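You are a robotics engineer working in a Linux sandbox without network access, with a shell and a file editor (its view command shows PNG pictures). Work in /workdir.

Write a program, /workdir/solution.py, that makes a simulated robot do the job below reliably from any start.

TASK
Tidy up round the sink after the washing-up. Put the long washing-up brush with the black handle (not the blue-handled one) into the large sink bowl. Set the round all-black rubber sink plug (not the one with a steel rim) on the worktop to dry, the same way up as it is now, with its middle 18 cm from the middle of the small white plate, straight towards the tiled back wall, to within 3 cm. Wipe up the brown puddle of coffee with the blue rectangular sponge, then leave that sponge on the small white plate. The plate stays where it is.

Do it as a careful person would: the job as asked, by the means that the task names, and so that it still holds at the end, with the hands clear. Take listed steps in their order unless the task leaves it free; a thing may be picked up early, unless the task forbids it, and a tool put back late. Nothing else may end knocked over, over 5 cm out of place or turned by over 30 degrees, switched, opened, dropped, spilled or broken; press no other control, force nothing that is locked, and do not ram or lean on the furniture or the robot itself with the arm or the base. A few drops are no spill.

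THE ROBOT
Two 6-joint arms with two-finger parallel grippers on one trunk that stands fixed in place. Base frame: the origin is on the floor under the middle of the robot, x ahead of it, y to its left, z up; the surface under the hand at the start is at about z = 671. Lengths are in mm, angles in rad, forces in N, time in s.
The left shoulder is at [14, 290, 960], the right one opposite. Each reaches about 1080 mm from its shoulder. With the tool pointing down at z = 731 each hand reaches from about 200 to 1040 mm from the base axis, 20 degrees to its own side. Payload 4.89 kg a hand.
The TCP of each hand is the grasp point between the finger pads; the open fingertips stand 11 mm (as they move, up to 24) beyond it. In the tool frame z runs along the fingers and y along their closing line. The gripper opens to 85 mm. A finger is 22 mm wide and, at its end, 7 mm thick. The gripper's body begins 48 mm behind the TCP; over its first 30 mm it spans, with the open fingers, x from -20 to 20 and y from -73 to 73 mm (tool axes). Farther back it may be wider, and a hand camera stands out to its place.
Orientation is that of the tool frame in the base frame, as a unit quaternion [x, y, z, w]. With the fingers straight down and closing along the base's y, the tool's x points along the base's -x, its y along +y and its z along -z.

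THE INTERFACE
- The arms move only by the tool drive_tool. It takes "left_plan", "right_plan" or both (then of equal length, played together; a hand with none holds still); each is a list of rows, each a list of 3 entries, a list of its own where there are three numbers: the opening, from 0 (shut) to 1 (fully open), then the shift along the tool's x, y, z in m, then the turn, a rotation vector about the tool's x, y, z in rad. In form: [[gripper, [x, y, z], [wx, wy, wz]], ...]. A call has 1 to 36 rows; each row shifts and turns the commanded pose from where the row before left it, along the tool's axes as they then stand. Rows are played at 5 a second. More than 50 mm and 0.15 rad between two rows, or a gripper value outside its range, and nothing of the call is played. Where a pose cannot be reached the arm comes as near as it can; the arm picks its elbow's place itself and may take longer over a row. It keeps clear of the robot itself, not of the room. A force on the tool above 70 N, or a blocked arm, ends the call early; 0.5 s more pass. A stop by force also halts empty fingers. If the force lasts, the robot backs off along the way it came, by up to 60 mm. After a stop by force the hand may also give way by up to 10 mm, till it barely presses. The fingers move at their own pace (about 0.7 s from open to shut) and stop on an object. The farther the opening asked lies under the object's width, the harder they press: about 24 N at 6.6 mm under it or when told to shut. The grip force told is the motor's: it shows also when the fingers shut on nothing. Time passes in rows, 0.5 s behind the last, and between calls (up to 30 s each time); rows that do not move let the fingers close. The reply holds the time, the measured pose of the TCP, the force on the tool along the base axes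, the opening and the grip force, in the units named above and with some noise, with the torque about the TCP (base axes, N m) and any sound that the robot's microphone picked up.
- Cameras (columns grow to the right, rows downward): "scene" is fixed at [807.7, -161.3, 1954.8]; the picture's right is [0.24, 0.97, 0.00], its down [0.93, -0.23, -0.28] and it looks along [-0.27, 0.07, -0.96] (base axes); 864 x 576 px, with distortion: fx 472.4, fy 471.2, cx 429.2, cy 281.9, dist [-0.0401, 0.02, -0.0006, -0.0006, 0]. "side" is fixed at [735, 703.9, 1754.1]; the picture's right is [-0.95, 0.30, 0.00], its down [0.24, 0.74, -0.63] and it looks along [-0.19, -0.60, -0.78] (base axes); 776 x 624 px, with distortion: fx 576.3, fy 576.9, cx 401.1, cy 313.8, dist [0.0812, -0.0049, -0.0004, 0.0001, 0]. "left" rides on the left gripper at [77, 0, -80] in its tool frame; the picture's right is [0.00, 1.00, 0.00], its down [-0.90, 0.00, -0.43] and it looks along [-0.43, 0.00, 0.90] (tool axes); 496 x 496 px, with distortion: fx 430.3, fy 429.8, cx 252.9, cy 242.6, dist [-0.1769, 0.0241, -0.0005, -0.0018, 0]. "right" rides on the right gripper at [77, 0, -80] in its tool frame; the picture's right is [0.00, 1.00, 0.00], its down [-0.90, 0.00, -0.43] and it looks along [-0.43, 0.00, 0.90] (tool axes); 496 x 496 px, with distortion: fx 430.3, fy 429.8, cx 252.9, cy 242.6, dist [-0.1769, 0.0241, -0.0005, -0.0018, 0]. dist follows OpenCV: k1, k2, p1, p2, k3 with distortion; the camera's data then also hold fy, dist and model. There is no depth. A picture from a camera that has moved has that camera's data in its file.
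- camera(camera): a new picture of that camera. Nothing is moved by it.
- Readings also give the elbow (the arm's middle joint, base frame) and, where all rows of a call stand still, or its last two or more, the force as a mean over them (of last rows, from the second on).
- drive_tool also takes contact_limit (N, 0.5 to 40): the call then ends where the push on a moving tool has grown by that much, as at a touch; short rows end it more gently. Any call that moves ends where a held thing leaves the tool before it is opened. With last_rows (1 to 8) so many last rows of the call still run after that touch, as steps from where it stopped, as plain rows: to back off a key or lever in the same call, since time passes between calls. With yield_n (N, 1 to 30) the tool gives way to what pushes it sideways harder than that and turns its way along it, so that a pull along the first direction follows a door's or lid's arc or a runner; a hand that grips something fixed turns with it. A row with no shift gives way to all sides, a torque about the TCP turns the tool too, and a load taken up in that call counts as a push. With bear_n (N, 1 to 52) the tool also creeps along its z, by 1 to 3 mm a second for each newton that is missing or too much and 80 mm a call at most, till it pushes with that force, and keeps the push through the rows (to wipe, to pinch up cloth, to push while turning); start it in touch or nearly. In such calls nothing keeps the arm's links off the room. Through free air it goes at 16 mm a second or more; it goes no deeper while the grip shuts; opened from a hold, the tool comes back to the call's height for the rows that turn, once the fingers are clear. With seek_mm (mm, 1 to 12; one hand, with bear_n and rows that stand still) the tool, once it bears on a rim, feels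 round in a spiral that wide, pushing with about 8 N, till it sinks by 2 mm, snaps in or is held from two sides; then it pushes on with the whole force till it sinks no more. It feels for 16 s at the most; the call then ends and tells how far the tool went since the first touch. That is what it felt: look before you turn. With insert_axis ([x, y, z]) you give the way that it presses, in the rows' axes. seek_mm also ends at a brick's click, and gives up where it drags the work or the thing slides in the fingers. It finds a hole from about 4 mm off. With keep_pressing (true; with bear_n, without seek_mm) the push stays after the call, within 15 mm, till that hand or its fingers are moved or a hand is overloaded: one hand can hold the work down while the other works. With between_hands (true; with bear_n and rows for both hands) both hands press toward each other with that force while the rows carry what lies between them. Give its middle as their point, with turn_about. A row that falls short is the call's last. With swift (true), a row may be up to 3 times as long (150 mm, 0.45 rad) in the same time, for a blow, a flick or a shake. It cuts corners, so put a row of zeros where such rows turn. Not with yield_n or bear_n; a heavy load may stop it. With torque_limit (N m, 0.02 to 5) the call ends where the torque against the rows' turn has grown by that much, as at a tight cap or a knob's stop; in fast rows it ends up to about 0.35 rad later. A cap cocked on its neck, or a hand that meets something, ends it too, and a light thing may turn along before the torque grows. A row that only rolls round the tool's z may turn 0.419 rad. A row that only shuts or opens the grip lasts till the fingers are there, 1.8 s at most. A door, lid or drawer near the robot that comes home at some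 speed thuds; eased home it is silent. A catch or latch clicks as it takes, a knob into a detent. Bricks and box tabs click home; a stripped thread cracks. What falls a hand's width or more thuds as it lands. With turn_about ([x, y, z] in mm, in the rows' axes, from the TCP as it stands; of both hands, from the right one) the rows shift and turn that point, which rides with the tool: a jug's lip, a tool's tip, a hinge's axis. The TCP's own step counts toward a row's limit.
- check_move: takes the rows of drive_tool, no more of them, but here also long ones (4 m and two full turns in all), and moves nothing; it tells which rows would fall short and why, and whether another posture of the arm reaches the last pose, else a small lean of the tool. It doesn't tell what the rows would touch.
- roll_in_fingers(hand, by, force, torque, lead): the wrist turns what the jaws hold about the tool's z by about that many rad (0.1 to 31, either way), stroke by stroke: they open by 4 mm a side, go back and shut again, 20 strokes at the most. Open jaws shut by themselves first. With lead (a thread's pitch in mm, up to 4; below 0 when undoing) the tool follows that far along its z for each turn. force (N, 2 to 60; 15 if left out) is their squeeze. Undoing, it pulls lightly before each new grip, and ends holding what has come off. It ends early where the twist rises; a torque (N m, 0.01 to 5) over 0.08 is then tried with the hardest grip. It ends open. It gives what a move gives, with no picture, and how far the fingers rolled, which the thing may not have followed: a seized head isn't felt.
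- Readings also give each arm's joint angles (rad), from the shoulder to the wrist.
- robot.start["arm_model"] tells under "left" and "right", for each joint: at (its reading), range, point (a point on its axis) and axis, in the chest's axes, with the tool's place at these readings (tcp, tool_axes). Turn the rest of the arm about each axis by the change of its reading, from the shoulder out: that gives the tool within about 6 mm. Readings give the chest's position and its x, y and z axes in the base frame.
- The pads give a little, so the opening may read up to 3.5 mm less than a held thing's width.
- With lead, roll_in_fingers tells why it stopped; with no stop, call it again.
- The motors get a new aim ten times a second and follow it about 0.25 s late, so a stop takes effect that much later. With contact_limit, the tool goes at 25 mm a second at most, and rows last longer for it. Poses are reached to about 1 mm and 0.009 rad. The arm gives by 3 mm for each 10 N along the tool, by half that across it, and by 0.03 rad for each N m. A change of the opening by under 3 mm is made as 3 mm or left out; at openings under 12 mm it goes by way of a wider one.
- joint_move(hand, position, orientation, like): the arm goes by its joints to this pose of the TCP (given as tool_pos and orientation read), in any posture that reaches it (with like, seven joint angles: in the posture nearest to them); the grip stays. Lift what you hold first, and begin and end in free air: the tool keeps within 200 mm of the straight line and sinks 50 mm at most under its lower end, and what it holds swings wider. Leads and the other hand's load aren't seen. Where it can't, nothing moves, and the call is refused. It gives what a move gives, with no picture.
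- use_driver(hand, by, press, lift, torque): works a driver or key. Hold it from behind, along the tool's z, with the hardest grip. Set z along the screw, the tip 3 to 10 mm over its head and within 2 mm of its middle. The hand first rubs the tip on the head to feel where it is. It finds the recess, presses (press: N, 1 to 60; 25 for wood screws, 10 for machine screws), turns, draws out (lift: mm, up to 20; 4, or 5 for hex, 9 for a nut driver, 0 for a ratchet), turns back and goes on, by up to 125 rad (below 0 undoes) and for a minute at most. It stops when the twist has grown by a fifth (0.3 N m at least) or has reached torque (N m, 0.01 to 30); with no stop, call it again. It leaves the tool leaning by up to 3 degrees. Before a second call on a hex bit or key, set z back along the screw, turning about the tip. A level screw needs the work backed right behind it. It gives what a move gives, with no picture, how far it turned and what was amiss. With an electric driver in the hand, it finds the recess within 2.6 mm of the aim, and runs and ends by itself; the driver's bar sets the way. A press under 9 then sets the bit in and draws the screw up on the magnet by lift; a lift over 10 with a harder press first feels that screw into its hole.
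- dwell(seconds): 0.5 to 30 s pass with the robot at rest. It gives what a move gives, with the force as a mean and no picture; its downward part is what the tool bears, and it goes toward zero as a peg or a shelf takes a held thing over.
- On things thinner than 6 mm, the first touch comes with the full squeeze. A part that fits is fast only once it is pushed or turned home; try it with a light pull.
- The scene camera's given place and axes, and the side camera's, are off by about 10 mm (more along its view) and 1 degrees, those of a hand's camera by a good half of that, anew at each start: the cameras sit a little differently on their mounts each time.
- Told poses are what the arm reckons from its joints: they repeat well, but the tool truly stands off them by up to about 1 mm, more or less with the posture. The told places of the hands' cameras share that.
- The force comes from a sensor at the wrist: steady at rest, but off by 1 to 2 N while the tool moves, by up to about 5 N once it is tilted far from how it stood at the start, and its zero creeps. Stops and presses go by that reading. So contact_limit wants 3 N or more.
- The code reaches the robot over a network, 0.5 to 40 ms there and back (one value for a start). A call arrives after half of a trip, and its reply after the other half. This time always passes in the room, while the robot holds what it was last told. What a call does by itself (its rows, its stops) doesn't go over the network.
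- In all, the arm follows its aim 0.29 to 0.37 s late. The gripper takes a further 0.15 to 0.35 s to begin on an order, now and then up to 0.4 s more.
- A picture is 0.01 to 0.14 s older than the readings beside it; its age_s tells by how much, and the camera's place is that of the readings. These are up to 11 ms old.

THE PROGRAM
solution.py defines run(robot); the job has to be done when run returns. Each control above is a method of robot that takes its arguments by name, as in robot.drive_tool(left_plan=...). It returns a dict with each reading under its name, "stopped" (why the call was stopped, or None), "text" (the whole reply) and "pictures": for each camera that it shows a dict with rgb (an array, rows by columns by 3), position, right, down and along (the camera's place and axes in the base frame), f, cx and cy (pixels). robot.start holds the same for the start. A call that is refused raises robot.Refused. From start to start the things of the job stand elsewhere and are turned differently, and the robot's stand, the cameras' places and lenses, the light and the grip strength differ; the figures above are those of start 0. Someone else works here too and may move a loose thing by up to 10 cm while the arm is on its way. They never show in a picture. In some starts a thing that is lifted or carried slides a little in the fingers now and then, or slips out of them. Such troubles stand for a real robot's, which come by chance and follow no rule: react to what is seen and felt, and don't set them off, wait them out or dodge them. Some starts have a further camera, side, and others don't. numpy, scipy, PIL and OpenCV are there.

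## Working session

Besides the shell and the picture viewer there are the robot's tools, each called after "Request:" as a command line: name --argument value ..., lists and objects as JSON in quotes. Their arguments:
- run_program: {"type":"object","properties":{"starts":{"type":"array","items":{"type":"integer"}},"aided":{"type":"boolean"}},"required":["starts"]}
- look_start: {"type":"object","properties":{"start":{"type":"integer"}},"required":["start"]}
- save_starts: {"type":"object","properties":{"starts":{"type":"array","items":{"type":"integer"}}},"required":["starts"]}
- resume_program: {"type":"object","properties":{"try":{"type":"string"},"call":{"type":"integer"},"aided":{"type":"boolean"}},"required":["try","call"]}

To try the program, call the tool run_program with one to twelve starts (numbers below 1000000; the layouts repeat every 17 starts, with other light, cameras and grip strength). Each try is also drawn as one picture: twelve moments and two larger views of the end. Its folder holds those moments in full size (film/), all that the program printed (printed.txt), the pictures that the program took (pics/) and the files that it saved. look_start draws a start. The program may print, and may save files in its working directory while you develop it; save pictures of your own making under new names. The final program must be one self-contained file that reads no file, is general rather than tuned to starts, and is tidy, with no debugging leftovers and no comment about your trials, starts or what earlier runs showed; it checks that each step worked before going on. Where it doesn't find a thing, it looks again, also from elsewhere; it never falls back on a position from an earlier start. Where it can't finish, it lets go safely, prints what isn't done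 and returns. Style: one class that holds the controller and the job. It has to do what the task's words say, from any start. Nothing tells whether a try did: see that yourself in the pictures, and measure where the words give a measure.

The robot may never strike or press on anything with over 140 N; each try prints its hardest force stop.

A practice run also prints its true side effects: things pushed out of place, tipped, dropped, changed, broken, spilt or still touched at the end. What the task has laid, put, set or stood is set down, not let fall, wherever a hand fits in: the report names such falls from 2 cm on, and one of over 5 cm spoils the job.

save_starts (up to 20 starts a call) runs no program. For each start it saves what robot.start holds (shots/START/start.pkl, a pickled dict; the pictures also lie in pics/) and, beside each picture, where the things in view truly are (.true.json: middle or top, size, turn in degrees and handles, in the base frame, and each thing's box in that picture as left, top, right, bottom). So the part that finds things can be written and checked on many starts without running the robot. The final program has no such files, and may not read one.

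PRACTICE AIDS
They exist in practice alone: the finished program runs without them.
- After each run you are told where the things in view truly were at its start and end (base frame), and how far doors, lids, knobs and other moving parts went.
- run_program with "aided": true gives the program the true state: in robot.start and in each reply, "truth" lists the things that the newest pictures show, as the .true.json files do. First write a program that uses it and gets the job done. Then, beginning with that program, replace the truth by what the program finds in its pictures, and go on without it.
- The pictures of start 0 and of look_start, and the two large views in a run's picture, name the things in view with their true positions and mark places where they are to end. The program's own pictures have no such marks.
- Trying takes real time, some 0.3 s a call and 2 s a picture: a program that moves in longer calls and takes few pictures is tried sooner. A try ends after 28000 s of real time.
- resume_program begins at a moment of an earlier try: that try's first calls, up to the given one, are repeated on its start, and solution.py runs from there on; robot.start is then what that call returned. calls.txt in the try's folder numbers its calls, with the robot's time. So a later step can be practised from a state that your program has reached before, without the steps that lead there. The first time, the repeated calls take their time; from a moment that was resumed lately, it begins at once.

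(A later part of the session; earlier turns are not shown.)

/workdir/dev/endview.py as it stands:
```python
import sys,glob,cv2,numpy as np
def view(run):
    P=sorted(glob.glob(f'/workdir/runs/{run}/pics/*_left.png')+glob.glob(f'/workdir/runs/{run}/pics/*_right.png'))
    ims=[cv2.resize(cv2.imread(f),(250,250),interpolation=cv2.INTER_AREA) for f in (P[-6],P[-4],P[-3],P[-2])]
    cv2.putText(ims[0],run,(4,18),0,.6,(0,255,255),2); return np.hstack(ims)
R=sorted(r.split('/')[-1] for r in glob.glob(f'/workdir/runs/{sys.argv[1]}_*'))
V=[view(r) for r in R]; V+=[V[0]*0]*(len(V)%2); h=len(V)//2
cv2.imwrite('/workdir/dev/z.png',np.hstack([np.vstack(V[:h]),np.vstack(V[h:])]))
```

View /workdir/dev/z.png

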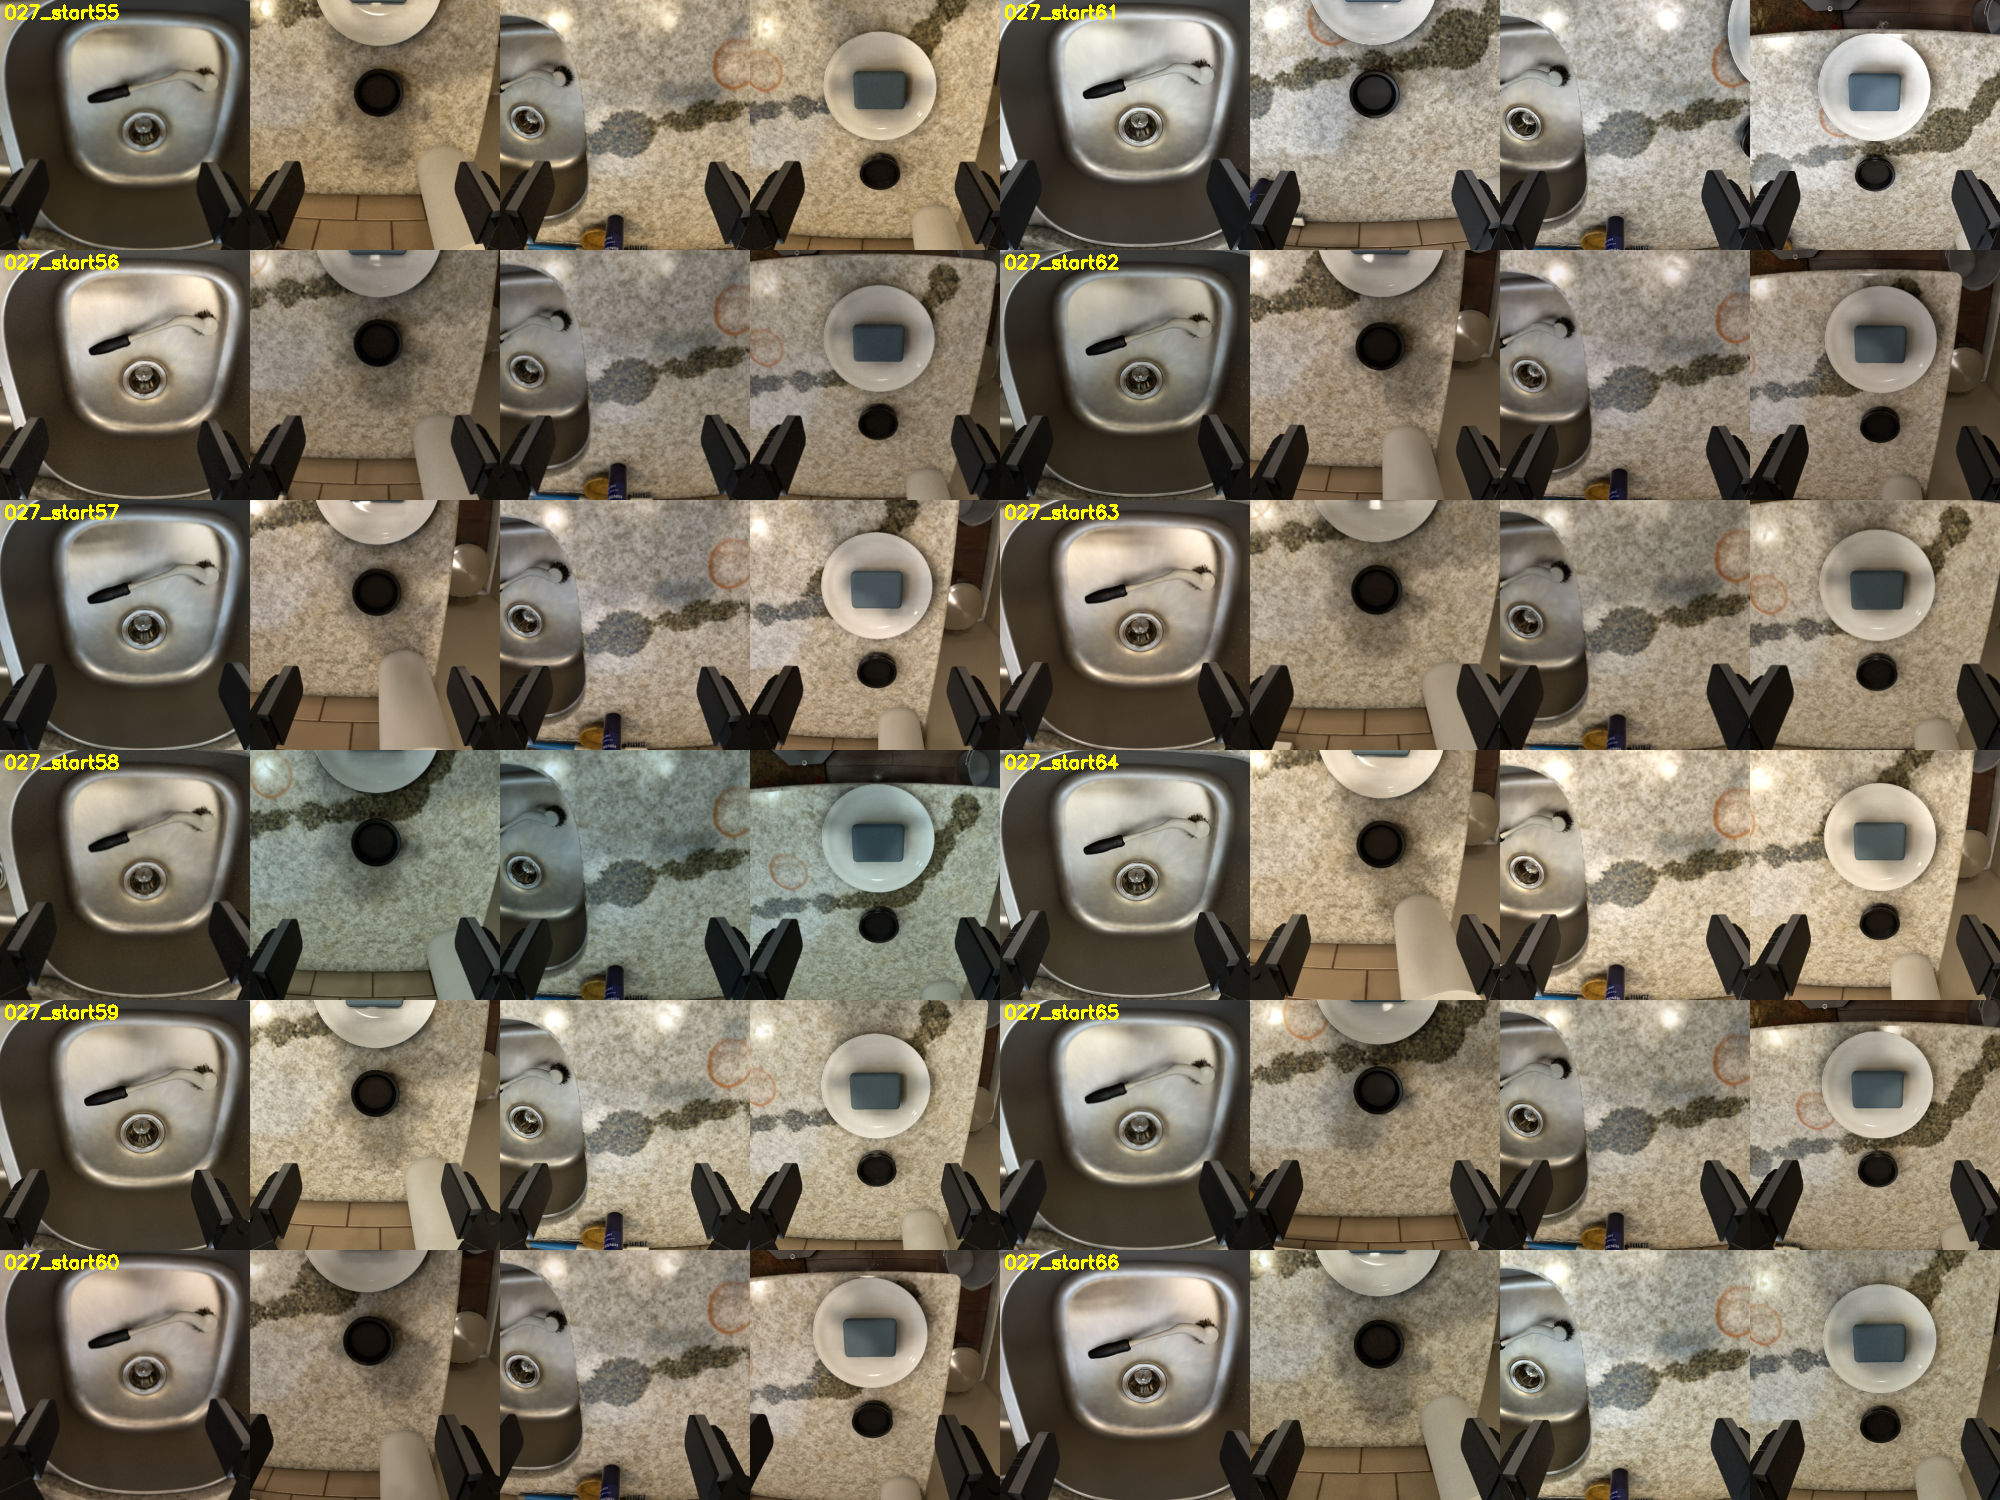

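Request:
run_program --starts '[1207,3391,8846,15013,42777,90210,133331,271828,314159,500009,777781,999983]'

```text
start 1207: the program ran to its end; ended at 198 s after 108 calls; force stops 0; side effects: none; picture: runs/028_start1207/film.png
truly, at the start (base frame, mm): dish brush middle [883.0, -188.0, 937.0], turned -90.0 degrees; large sink bowl top [550.0, -316.0, 667.0], turned -90.0 degrees; rubber stopper middle [895.0, -389.0, 924.0], turned -90.0 degrees; left worktop top [550.0, 320.0, 910.0], turned -90.0 degrees; blue sponge middle [380.0, 0.0, 923.0]; side plate top [451.0, 221.0, 916.0], turned -90.0 degrees; side plate middle [451.0, 221.0, 920.0], turned -90.0 degrees; lid middle [814.0, -36.0, 1039.0], turned -50.0 degrees; tap spout middle [765.0, -543.0, 1259.0], turned to 0.0 degrees (shut -42.0, open 42.0); rinse aid bottle middle [814.0, -36.0, 977.0], turned -50.0 degrees
truly, at the end (base frame, mm): dish brush middle [561.0, -305.0, 690.0], turned -88.0 degrees; large sink bowl top [550.0, -316.0, 667.0], turned -90.0 degrees; rubber stopper middle [633.0, 221.0, 924.0], turned -8.0 degrees; left worktop top [550.0, 320.0, 910.0], turned -90.0 degrees; blue sponge middle [451.0, 221.0, 929.0]; side plate top [451.0, 221.0, 916.0], turned -90.0 degrees; side plate middle [451.0, 221.0, 920.0], turned -90.0 degrees; tap spout middle [765.0, -543.0, 1259.0], turned to 0.0 degrees (shut -42.0, open 42.0)
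truly, parts that move: tap spout turns from -42 (shut) to 42 (open) degrees: 0 at the start, 0 to 0 on the way, 0 at the end; top drawer slides from 0 (shut) to 477 (open) mm: 0 at the start, 0 to 0 on the way, 0 at the end; tap lever turns from 0 (shut) to 28 (open) degrees: 0 at the start, 0 to 0 on the way, 0 at the end; tap heat control turns from 0 (shut) to 60 (open) degrees: 0 at the start, 0 to 0 on the way, 0 at the end; left sink cupboard door turns from 0 (shut) to 108 (open) degrees: 0 at the start, 0 to 0 on the way, 0 at the end; second drawer slides from 0 (shut) to 477 (open) mm: 0 at the start, 0 to 0 on the way, 0 at the end
The job is done.

start 3391: the program ran to its end; ended at 214 s after 115 calls; force stops 0; side effects: none; picture: runs/028_start3391/film.png
truly, at the start (base frame, mm): dish brush middle [883.0, -188.0, 937.0], turned -90.0 degrees; large sink bowl top [550.0, -316.0, 667.0], turned -90.0 degrees; rubber stopper middle [895.0, -389.0, 924.0], turned -90.0 degrees; left worktop top [550.0, 320.0, 910.0], turned -90.0 degrees; blue sponge middle [380.0, 0.0, 923.0]; side plate top [476.0, 397.0, 916.0], turned -90.0 degrees; side plate middle [476.0, 397.0, 920.0], turned -90.0 degrees; lid middle [814.0, -36.0, 1039.0], turned -50.0 degrees; rinse aid bottle middle [814.0, -36.0, 977.0], turned -50.0 degrees; top drawer middle [563.0, 282.0, 780.0], slid to 0.0 (shut 0.0, open 477.0); tap spout middle [765.0, -543.0, 1259.0], turned to 0.0 degrees (shut -42.0, open 42.0)
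truly, at the end (base frame, mm): dish brush middle [563.0, -307.0, 690.0], turned -87.0 degrees; large sink bowl top [550.0, -316.0, 667.0], turned -90.0 degrees; rubber stopper middle [658.0, 398.0, 924.0], turned -4.0 degrees; left worktop top [550.0, 320.0, 910.0], turned -90.0 degrees; blue sponge middle [475.0, 395.0, 929.0]; side plate top [476.0, 397.0, 916.0], turned -90.0 degrees; side plate middle [476.0, 397.0, 920.0], turned -90.0 degrees; tap spout middle [765.0, -543.0, 1259.0], turned to 0.0 degrees (shut -42.0, open 42.0)
truly, parts that move: top drawer slides from 0 (shut) to 477 (open) mm: 0 at the start, 0 to 0 on the way, 0 at the end; tap spout turns from -42 (shut) to 42 (open) degrees: 0 at the start, 0 to 0 on the way, 0 at the end; tap lever turns from 0 (shut) to 28 (open) degrees: 0 at the start, 0 to 0 on the way, 0 at the end; tap heat control turns from 0 (shut) to 60 (open) degrees: 0 at the start, 0 to 0 on the way, 0 at the end; left sink cupboard door turns from 0 (shut) to 108 (open) degrees: 0 at the start, 0 to 0 on the way, 0 at the end; second drawer slides from 0 (shut) to 477 (open) mm: 0 at the start, 0 to 0 on the way, 0 at the end
The job is done.

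start 8846: the program ran to its end; ended at 255 s after 136 calls; force stops 0; side effects: none; picture: runs/028_start8846/film.png
truly, at the start (base frame, mm): dish brush middle [883.0, -88.0, 937.0], turned -90.0 degrees; large sink bowl top [550.0, -216.0, 667.0], turned -90.0 degrees; rubber stopper middle [895.0, -289.0, 924.0], turned -90.0 degrees; left worktop top [550.0, 420.0, 910.0], turned -90.0 degrees; blue sponge middle [380.0, 100.0, 923.0]; side plate top [488.0, 559.0, 916.0], turned -90.0 degrees; tap spout middle [765.0, -442.0, 1259.0], turned to 0.0 degrees (shut -42.0, open 42.0); lid middle [814.0, 64.0, 1039.0], turned -50.0 degrees; rinse aid bottle middle [814.0, 64.0, 977.0], turned -50.0 degrees; side plate middle [488.0, 559.0, 920.0], turned -90.0 degrees
truly, at the end (base frame, mm): dish brush middle [563.0, -207.0, 690.0], turned -89.0 degrees; large sink bowl top [550.0, -216.0, 667.0], turned -90.0 degrees; rubber stopper middle [669.0, 559.0, 924.0], turned 3.0 degrees; left worktop top [550.0, 420.0, 910.0], turned -90.0 degrees; blue sponge middle [487.0, 558.0, 929.0]; side plate top [488.0, 559.0, 916.0], turned -90.0 degrees; side plate middle [488.0, 559.0, 920.0], turned -90.0 degrees; tap spout middle [765.0, -442.0, 1259.0], turned to 0.0 degrees (shut -42.0, open 42.0)
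truly, parts that move: tap spout turns from -42 (shut) to 42 (open) degrees: 0 at the start, 0 to 0 on the way, 0 at the end; top drawer slides from 0 (shut) to 477 (open) mm: 0 at the start, 0 to 0 on the way, 0 at the end; tap lever turns from 0 (shut) to 28 (open) degrees: 0 at the start, 0 to 0 on the way, 0 at the end; tap heat control turns from 0 (shut) to 60 (open) degrees: 0 at the start, 0 to 0 on the way, 0 at the end; second drawer slides from 0 (shut) to 477 (open) mm: 0 at the start, 0 to 0 on the way, 0 at the end
The job is done.

start 15013: the program ran to its end; ended at 202 s after 110 calls; force stops 0; side effects: none; picture: runs/028_start15013/film.png
truly, at the start (base frame, mm): dish brush middle [833.0, -138.0, 937.0], turned -90.0 degrees; large sink bowl top [500.0, -266.0, 667.0], turned -90.0 degrees; rubber stopper middle [845.0, -339.0, 924.0], turned -90.0 degrees; left worktop top [500.0, 370.0, 910.0], turned -90.0 degrees; blue sponge middle [330.0, 50.0, 923.0]; side plate top [435.0, 317.0, 916.0], turned -90.0 degrees; side plate middle [435.0, 317.0, 920.0], turned -90.0 degrees; tap spout middle [715.0, -493.0, 1259.0], turned to 0.0 degrees (shut -42.0, open 42.0); lid middle [764.0, 14.0, 1039.0], turned -50.0 degrees; rinse aid bottle middle [764.0, 14.0, 977.0], turned -50.0 degrees; tap lever middle [794.0, -544.0, 1027.0], turned to 0.0 degrees (shut 0.0, open 28.0); tap heat control middle [795.0, -538.0, 997.0], turned to 0.0 degrees (shut 0.0, open 60.0)
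truly, at the end (base frame, mm): dish brush middle [512.0, -255.0, 690.0], turned -89.0 degrees; large sink bowl top [500.0, -266.0, 667.0], turned -90.0 degrees; rubber stopper middle [615.0, 319.0, 924.0], turned -8.0 degrees; left worktop top [500.0, 370.0, 910.0], turned -90.0 degrees; blue sponge middle [436.0, 316.0, 929.0]; side plate top [435.0, 317.0, 916.0], turned -90.0 degrees; side plate middle [435.0, 317.0, 920.0], turned -90.0 degrees; tap spout middle [715.0, -493.0, 1259.0], turned to 0.0 degrees (shut -42.0, open 42.0)
truly, parts that move: tap spout turns from -42 (shut) to 42 (open) degrees: 0 at the start, 0 to 0 on the way, 0 at the end; tap lever turns from 0 (shut) to 28 (open) degrees: 0 at the start, 0 to 0 on the way, 0 at the end; tap heat control turns from 0 (shut) to 60 (open) degrees: 0 at the start, 0 to 0 on the way, 0 at the end; left sink cupboard door turns from 0 (shut) to 108 (open) degrees: 0 at the start, 0 to 0 on the way, 0 at the end
The job is done.

start 42777: the program ran to its end; ended at 196 s after 108 calls; force stops 0; side effects: none; picture: runs/028_start42777/film.png
truly, at the start (base frame, mm): dish brush middle [883.0, -138.0, 937.0], turned -90.0 degrees; large sink bowl top [550.0, -266.0, 667.0], turned -90.0 degrees; rubber stopper middle [895.0, -339.0, 924.0], turned -90.0 degrees; left worktop top [550.0, 370.0, 910.0], turned -90.0 degrees; blue sponge middle [380.0, 50.0, 923.0]; side plate top [456.0, 438.0, 916.0], turned -90.0 degrees; side plate middle [456.0, 438.0, 920.0], turned -90.0 degrees; tap spout middle [765.0, -493.0, 1259.0], turned to 0.0 degrees (shut -42.0, open 42.0); lid middle [814.0, 14.0, 1039.0], turned -50.0 degrees; rinse aid bottle middle [814.0,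 14.0, 977.0], turned -50.0 degrees; kitchen roll middle [860.0, 570.0, 1025.0], turned -90.0 degrees
truly, at the end (base frame, mm): dish brush middle [565.0, -254.0, 690.0], turned -89.0 degrees; large sink bowl top [550.0, -266.0, 667.0], turned -90.0 degrees; rubber stopper middle [638.0, 439.0, 924.0], turned -5.0 degrees; left worktop top [550.0, 370.0, 910.0], turned -90.0 degrees; blue sponge middle [454.0, 438.0, 929.0]; side plate top [456.0, 438.0, 916.0], turned -90.0 degrees; side plate middle [456.0, 438.0, 920.0], turned -90.0 degrees; tap spout middle [765.0, -493.0, 1259.0], turned to 0.0 degrees (shut -42.0, open 42.0)
truly, parts that move: tap spout turns from -42 (shut) to 42 (open) degrees: 0 at the start, 0 to 0 on the way, 0 at the end; tap lever turns from 0 (shut) to 28 (open) degrees: 0 at the start, 0 to 0 on the way, 0 at the end; tap heat control turns from 0 (shut) to 60 (open) degrees: 0 at the start, 0 to 0 on the way, 0 at the end; second drawer slides from 0 (shut) to 477 (open) mm: 0 at the start, 0 to 0 on the way, 0 at the end
The job is done.

start 90210: the program ran to its end; ended at 198 s after 108 calls; force stops 0; side effects: none; picture: runs/028_start90210/film.png
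truly, at the start (base frame, mm): dish brush middle [883.0, -188.0, 937.0], turned -90.0 degrees; large sink bowl top [550.0, -316.0, 667.0], turned -90.0 degrees; rubber stopper middle [895.0, -389.0, 924.0], turned -90.0 degrees; left worktop top [550.0, 320.0, 910.0], turned -90.0 degrees; blue sponge middle [380.0, 0.0, 923.0]; side plate top [476.0, 397.0, 916.0], turned -90.0 degrees; side plate middle [476.0, 397.0, 920.0], turned -90.0 degrees; lid middle [814.0, -36.0, 1039.0], turned -50.0 degrees; rinse aid bottle middle [814.0, -36.0, 977.0], turned -50.0 degrees; tap spout middle [765.0, -542.0, 1259.0], turned to 0.0 degrees (shut -42.0, open 42.0)
truly, at the end (base frame, mm): dish brush middle [564.0, -304.0, 690.0], turned -89.0 degrees; large sink bowl top [550.0, -316.0, 667.0], turned -90.0 degrees; rubber stopper middle [659.0, 392.0, 924.0], turned 2.0 degrees; left worktop top [550.0, 320.0, 910.0], turned -90.0 degrees; blue sponge middle [475.0, 397.0, 929.0]; side plate top [476.0, 397.0, 916.0], turned -90.0 degrees; side plate middle [476.0, 397.0, 920.0], turned -90.0 degrees; tap spout middle [765.0, -542.0, 1259.0], turned to 0.0 degrees (shut -42.0, open 42.0)
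truly, parts that move: tap spout turns from -42 (shut) to 42 (open) degrees: 0 at the start, 0 to 0 on the way, 0 at the end; tap lever turns from 0 (shut) to 28 (open) degrees: 0 at the start, 0 to 0 on the way, 0 at the end; tap heat control turns from 0 (shut) to 60 (open) degrees: 0 at the start, 0 to 0 on the way, 0 at the end
The job is done.

start 133331: the program ran to its end; ended at 195 s after 108 calls; force stops 0; side effects: none; picture: runs/028_start133331/film.png
truly, at the start (base frame, mm): dish brush middle [883.0, -188.0, 937.0], turned -90.0 degrees; large sink bowl top [550.0, -316.0, 667.0], turned -90.0 degrees; rubber stopper middle [895.0, -389.0, 924.0], turned -90.0 degrees; left worktop top [550.0, 320.0, 910.0], turned -90.0 degrees; blue sponge middle [380.0, 0.0, 923.0]; side plate top [451.0, 221.0, 916.0], turned -90.0 degrees; side plate middle [451.0, 221.0, 920.0], turned -90.0 degrees; tap spout middle [765.0, -543.0, 1259.0], turned to 0.0 degrees (shut -42.0, open 42.0); lid middle [814.0, -36.0, 1039.0], turned -50.0 degrees; rinse aid bottle middle [814.0, -36.0, 977.0], turned -50.0 degrees; kitchen roll middle [860.0, 520.0, 1025.0], turned -90.0 degrees; tap lever middle [844.0, -594.0, 1027.0], turned to 0.0 degrees (shut 0.0, open 28.0); tap heat control middle [845.0, -588.0, 997.0], turned to 0.0 degrees (shut 0.0, open 60.0)
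truly, at the end (base frame, mm): dish brush middle [557.0, -306.0, 690.0], turned -87.0 degrees; large sink bowl top [550.0, -316.0, 667.0], turned -90.0 degrees; rubber stopper middle [636.0, 220.0, 924.0], turned -9.0 degrees; left worktop top [550.0, 320.0, 910.0], turned -90.0 degrees; blue sponge middle [451.0, 221.0, 929.0]; side plate top [451.0, 221.0, 916.0], turned -90.0 degrees; side plate middle [451.0, 221.0, 920.0], turned -90.0 degrees
truly, parts that move: tap spout turns from -42 (shut) to 42 (open) degrees: 0 at the start, 0 to 0 on the way, 0 at the end; tap lever turns from 0 (shut) to 28 (open) degrees: 0 at the start, 0 to 0 on the way, 0 at the end; tap heat control turns from 0 (shut) to 60 (open) degrees: 0 at the start, 0 to 0 on the way, 0 at the end
The job is done.

start 271828: the program ran to its end; ended at 220 s after 124 calls; force stops 0; side effects: none; picture: runs/028_start271828/film.png
truly, at the start (base frame, mm): dish brush middle [883.0, -88.0, 937.0], turned -90.0 degrees; large sink bowl top [550.0, -216.0, 667.0], turned -90.0 degrees; rubber stopper middle [895.0, -289.0, 924.0], turned -90.0 degrees; left worktop top [550.0, 420.0, 910.0], turned -90.0 degrees; blue sponge middle [380.0, 100.0, 923.0]; side plate top [508.0, 480.0, 916.0], turned -90.0 degrees; side plate middle [508.0, 480.0, 920.0], turned -90.0 degrees; lid middle [814.0, 64.0, 1039.0], turned -50.0 degrees; rinse aid bottle middle [814.0, 64.0, 977.0], turned -50.0 degrees; top drawer middle [563.0, 382.0, 780.0], slid to 0.0 (shut 0.0, open 477.0); tap spout middle [765.0, -443.0, 1259.0], turned to 0.0 degrees (shut -42.0, open 42.0)
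truly, at the end (base frame, mm): dish brush middle [564.0, -208.0, 690.0], turned -88.0 degrees; large sink bowl top [550.0, -216.0, 667.0], turned -90.0 degrees; rubber stopper middle [689.0, 480.0, 924.0], turned 24.0 degrees; left worktop top [550.0, 420.0, 910.0], turned -90.0 degrees; blue sponge middle [508.0, 479.0, 929.0]; side plate top [508.0, 480.0, 916.0], turned -90.0 degrees; side plate middle [508.0, 480.0, 920.0], turned -90.0 degrees; tap spout middle [765.0, -443.0, 1259.0], turned to 0.0 degrees (shut -42.0, open 42.0)
truly, parts that move: top drawer slides from 0 (shut) to 477 (open) mm: 0 at the start, 0 to 0 on the way, 0 at the end; tap spout turns from -42 (shut) to 42 (open) degrees: 0 at the start, 0 to 0 on the way, 0 at the end; tap lever turns from 0 (shut) to 28 (open) degrees: 0 at the start, 0 to 0 on the way, 0 at the end; tap heat control turns from 0 (shut) to 60 (open) degrees: 0 at the start, 0 to 0 on the way, 0 at the end
The job is done.

start 314159: the program ran to its end; ended at 263 s after 148 calls; force stops 0; side effects: none; picture: runs/028_start314159/film.png
truly, at the start (base frame, mm): dish brush middle [883.0, -88.0, 937.0], turned -90.0 degrees; large sink bowl top [550.0, -216.0, 667.0], turned -90.0 degrees; rubber stopper middle [895.0, -289.0, 924.0], turned -90.0 degrees; left worktop top [550.0, 420.0, 910.0], turned -90.0 degrees; blue sponge middle [380.0, 100.0, 923.0]; side plate top [507.0, 558.0, 916.0], turned -90.0 degrees; lid middle [814.0, 64.0, 1039.0], turned -50.0 degrees; tap spout middle [765.0, -443.0, 1259.0], turned to 0.0 degrees (shut -42.0, open 42.0); rinse aid bottle middle [814.0, 64.0, 977.0], turned -50.0 degrees; brush dish middle [871.0, 30.0, 922.0], turned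 -90.0 degrees
truly, at the end (base frame, mm): dish brush middle [560.0, -205.0, 690.0], turned -86.0 degrees; large sink bowl top [550.0, -216.0, 667.0], turned -90.0 degrees; rubber stopper middle [688.0, 558.0, 924.0], turned 17.0 degrees; left worktop top [550.0, 420.0, 910.0], turned -90.0 degrees; blue sponge middle [506.0, 558.0, 929.0]; side plate top [507.0, 558.0, 916.0], turned -90.0 degrees; side plate middle [507.0, 558.0, 920.0], turned -90.0 degrees; tap spout middle [765.0, -443.0, 1259.0], turned to 0.0 degrees (shut -42.0, open 42.0)
truly, parts that move: tap spout turns from -42 (shut) to 42 (open) degrees: 0 at the start, 0 to 0 on the way, 0 at the end; top drawer slides from 0 (shut) to 477 (open) mm: 0 at the start, 0 to 0 on the way, 0 at the end; tap lever turns from 0 (shut) to 28 (open) degrees: 0 at the start, 0 to 0 on the way, 0 at the end; tap heat control turns from 0 (shut) to 60 (open) degrees: 0 at the start, 0 to 0 on the way, 0 at the end; second drawer slides from 0 (shut) to 477 (open) mm: 0 at the start, 0 to 0 on the way, 0 at the end
The job is done.

start 500009: the program ran to its end; ended at 196 s after 108 calls; force stops 0; side effects: none; picture: runs/028_start500009/film.png
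truly, at the start (base frame, mm): dish brush middle [883.0, -138.0, 937.0], turned -90.0 degrees; large sink bowl top [550.0, -266.0, 667.0], turned -90.0 degrees; rubber stopper middle [895.0, -339.0, 924.0], turned -90.0 degrees; left worktop top [550.0, 370.0, 910.0], turned -90.0 degrees; blue sponge middle [380.0, 50.0, 923.0]; side plate top [456.0, 438.0, 916.0], turned -90.0 degrees; side plate middle [456.0, 438.0, 920.0], turned -90.0 degrees; lid middle [814.0, 14.0, 1039.0], turned -50.0 degrees; top drawer middle [563.0, 332.0, 780.0], slid to 0.0 (shut 0.0, open 477.0); rinse aid bottle middle [814.0, 14.0, 977.0], turned -50.0 degrees
truly, at the end (base frame, mm): dish brush middle [571.0, -253.0, 690.0], turned -89.0 degrees; large sink bowl top [550.0, -266.0, 667.0], turned -90.0 degrees; rubber stopper middle [637.0, 436.0, 924.0], turned -5.0 degrees; left worktop top [550.0, 370.0, 910.0], turned -90.0 degrees; blue sponge middle [455.0, 437.0, 929.0]; side plate top [456.0, 438.0, 916.0], turned -90.0 degrees; side plate middle [456.0, 438.0, 920.0], turned -90.0 degrees; tap spout middle [765.0, -492.0, 1259.0], turned to 0.0 degrees (shut -42.0, open 42.0)
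truly, parts that move: top drawer slides from 0 (shut) to 477 (open) mm: 0 at the start, 0 to 0 on the way, 0 at the end; tap spout turns from -42 (shut) to 42 (open) degrees: 0 at the start, 0 to 0 on the way, 0 at the end; tap lever turns from 0 (shut) to 28 (open) degrees: 0 at the start, 0 to 0 on the way, 0 at the end; tap heat control turns from 0 (shut) to 60 (open) degrees: 0 at the start, 0 to 0 on the way, 0 at the end
The job is done.

start 777781: the program ran to its end; ended at 196 s after 109 calls; force stops 0; side effects: none; picture: runs/028_start777781/film.png
truly, at the start (base frame, mm): dish brush middle [883.0, -188.0, 937.0], turned -90.0 degrees; large sink bowl top [550.0, -316.0, 667.0], turned -90.0 degrees; rubber stopper middle [895.0, -389.0, 924.0], turned -90.0 degrees; left worktop top [550.0, 320.0, 910.0], turned -90.0 degrees; blue sponge middle [380.0, 0.0, 923.0]; side plate top [420.0, 282.0, 916.0], turned -90.0 degrees; side plate middle [420.0, 282.0, 920.0], turned -90.0 degrees; lid middle [814.0, -36.0, 1039.0], turned -50.0 degrees; tap spout middle [765.0, -543.0, 1259.0], turned to 0.0 degrees (shut -42.0, open 42.0); rinse aid bottle middle [814.0, -36.0, 977.0], turned -50.0 degrees; brush dish middle [871.0, -70.0, 922.0], turned -90.0 degrees; straw brush middle [907.0, -177.0, 913.0], turned -87.0 degrees; top drawer middle [563.0, 282.0, 780.0], slid to 0.0 (shut 0.0, open 477.0)
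truly, at the end (base frame, mm): dish brush middle [562.0, -305.0, 690.0], turned -89.0 degrees; large sink bowl top [550.0, -316.0, 667.0], turned -90.0 degrees; rubber stopper middle [600.0, 281.0, 924.0], turned -5.0 degrees; left worktop top [550.0, 320.0, 910.0], turned -90.0 degrees; blue sponge middle [419.0, 280.0, 929.0]; side plate top [420.0, 282.0, 916.0], turned -90.0 degrees; side plate middle [420.0, 282.0, 920.0], turned -90.0 degrees; tap spout middle [765.0, -543.0, 1259.0], turned to 0.0 degrees (shut -42.0, open 42.0)
truly, parts that move: tap spout turns from -42 (shut) to 42 (open) degrees: 0 at the start, 0 to 0 on the way, 0 at the end; top drawer slides from 0 (shut) to 477 (open) mm: 0 at the start, 0 to 0 on the way, 0 at the end; tap lever turns from 0 (shut) to 28 (open) degrees: 0 at the start, 0 to 0 on the way, 0 at the end; tap heat control turns from 0 (shut) to 60 (open) degrees: 0 at the start, 0 to 0 on the way, 0 at the end; second drawer slides from 0 (shut) to 477 (open) mm: 0 at the start, 0 to 0 on the way, 0 at the end
The job is done.

start 999983: the program ran to its end; ended at 230 s after 130 calls; force stops 0; side effects: none; picture: runs/028_start999983/film.png
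truly, at the start (base frame, mm): dish brush middle [883.0, -188.0, 937.0], turned -90.0 degrees; large sink bowl top [550.0, -316.0, 667.0], turned -90.0 degrees; rubber stopper middle [895.0, -389.0, 924.0], turned -90.0 degrees; left worktop top [550.0, 320.0, 910.0], turned -90.0 degrees; blue sponge middle [380.0, 0.0, 923.0]; side plate top [414.0, 442.0, 916.0], turned -90.0 degrees; lid middle [814.0, -36.0, 1039.0], turned -50.0 degrees; rinse aid bottle middle [814.0, -36.0, 977.0], turned -50.0 degrees; side plate middle [414.0, 442.0, 920.0], turned -90.0 degrees; tap spout middle [765.0, -543.0, 1259.0], turned to 0.0 degrees (shut -42.0, open 42.0); brush dish middle [871.0, -70.0, 922.0], turned -90.0 degrees
truly, at the end (base frame, mm): dish brush middle [559.0, -307.0, 690.0], turned -86.0 degrees; large sink bowl top [550.0, -316.0, 667.0], turned -90.0 degrees; rubber stopper middle [595.0, 443.0, 924.0], turned -68.0 degrees; left worktop top [550.0, 320.0, 910.0], turned -90.0 degrees; blue sponge middle [414.0, 441.0, 929.0]; side plate top [414.0, 442.0, 916.0], turned -90.0 degrees; side plate middle [414.0, 442.0, 920.0], turned -90.0 degrees; tap spout middle [765.0, -543.0, 1259.0], turned to 0.0 degrees (shut -42.0, open 42.0)
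truly, parts that move: tap spout turns from -42 (shut) to 42 (open) degrees: 0 at the start, 0 to 0 on the way, 0 at the end; tap lever turns from 0 (shut) to 28 (open) degrees: 0 at the start, 0 to 0 on the way, 0 at the end; tap heat control turns from 0 (shut) to 60 (open) degrees: 0 at the start, 0 to 0 on the way, 0 at the end
The job is done.
```

```bash
cd /workdir && python dev/endview.py 028 && cp dev/z.png dev/z2.png && for d in runs/028_*; do printf "%22s " ${d#runs/}; awk '{printf "%s", ($4=="camera"?"C":".")} END{print ""}' $d/calls.txt; done; python - <<'E'
import glob,cv2,numpy as np
def pics(run): return sorted(glob.glob(f'runs/{run}/pics/*_left.png')+glob.glob(f'runs/{run}/pics/*_right.png'))[2:]
rows=[]
for run,a in (('028_start8846',16),('028_start314159',16),('028_start314159',25),('028_start999983',16),('028_start3391',14)):
    P=pics(run); ims=[]
    for i in range(a,a+9):
        im=cv2.resize(cv2.imread(P[i]),(210,210),interpolation=cv2.INTER_AREA); cv2.putText(im,run[9:]+' '+P[i].split('/')[-1][:-4],(4,16),0,.5,(0,255,255),1); ims.append(im)
    rows.append(np.hstack(ims))
cv2.imwrite('dev/z.png',np.vstack(rows))
E
```

```text
         028_start1207 .C.C.C.C..C.C.C.C.C.C.C.C.C..C...........C.C..C.C..C..........C.C.C.C.C..............C.....C.C.C.C.C.C.C.C..
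       028_start133331 .C.C.C.C..C.C.C.C.C.C.C.C.C..C...........C.C..C.C..C..........C.C.C.C.C..............C.....C.C.C.C.C.C.C.C..
        028_start15013 .C.C.C.C..C.C.C.C.C.C.C.C.C..C...........C.C..C.C..C..........C.C.C.C.C..............C.....C.C.C.C.C.C.C.C.C..
       028_start271828 .C.C.C.C..C.C.C.C.C.C.C.C.C..C...........C.C..C.C..C...........C.C..C.........C.C.C.C.C..............C.....C.C.C.C.C.C.C.C..
       028_start314159 .C.C.C.C..C.C.C.C.C.C.C.C.C..C............C.C.C..C.C..C..........C.C..C...C.C..C.......C.C..C.........C.C.C.C.C..............C.....C.C.C.C.C.C.C.C..
         028_start3391 .C.C.C.C..C.C.C.C.C.C.C.C.C..C...........C.C..C.C..C..........C.C.C.C.C.........C...........C.....C.C.C.C.C.C.C.C..
        028_start42777 .C.C.C.C..C.C.C.C.C.C.C.C.C..C...........C.C..C.C..C..........C.C.C.C.C..............C.....C.C.C.C.C.C.C.C..
       028_start500009 .C.C.C.C..C.C.C.C.C.C.C.C.C..C...........C.C..C.C..C..........C.C.C.C.C..............C.....C.C.C.C.C.C.C.C..
       028_start777781 .C.C.C.C..C.C.C.C.C.C.C.C.C..C............C.C..C.C..C..........C.C.C.C.C..............C.....C.C.C.C.C.C.C.C..
         028_start8846 .C.C.C.C..C.C.C.C.C.C.C.C.C..C...........C.C..C.C..C..........C.C..C.......C.C..C.........C.C.C.C.C..............C.....C.C.C.C.C.C.C.C..
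        028_start90210 .C.C.C.C..C.C.C.C.C.C.C.C.C..C...........C.C..C.C..C..........C.C.C.C.C..............C.....C.C.C.C.C.C.C.C..
       028_start999983 .C.C.C.C..C.C.C.C.C.C.C.C.C..C...........C.C..C.C..C........C.C..C...C.C..C.........C.C.C.C.C..............C.....C.C.C.C.C.C.C.C..
```

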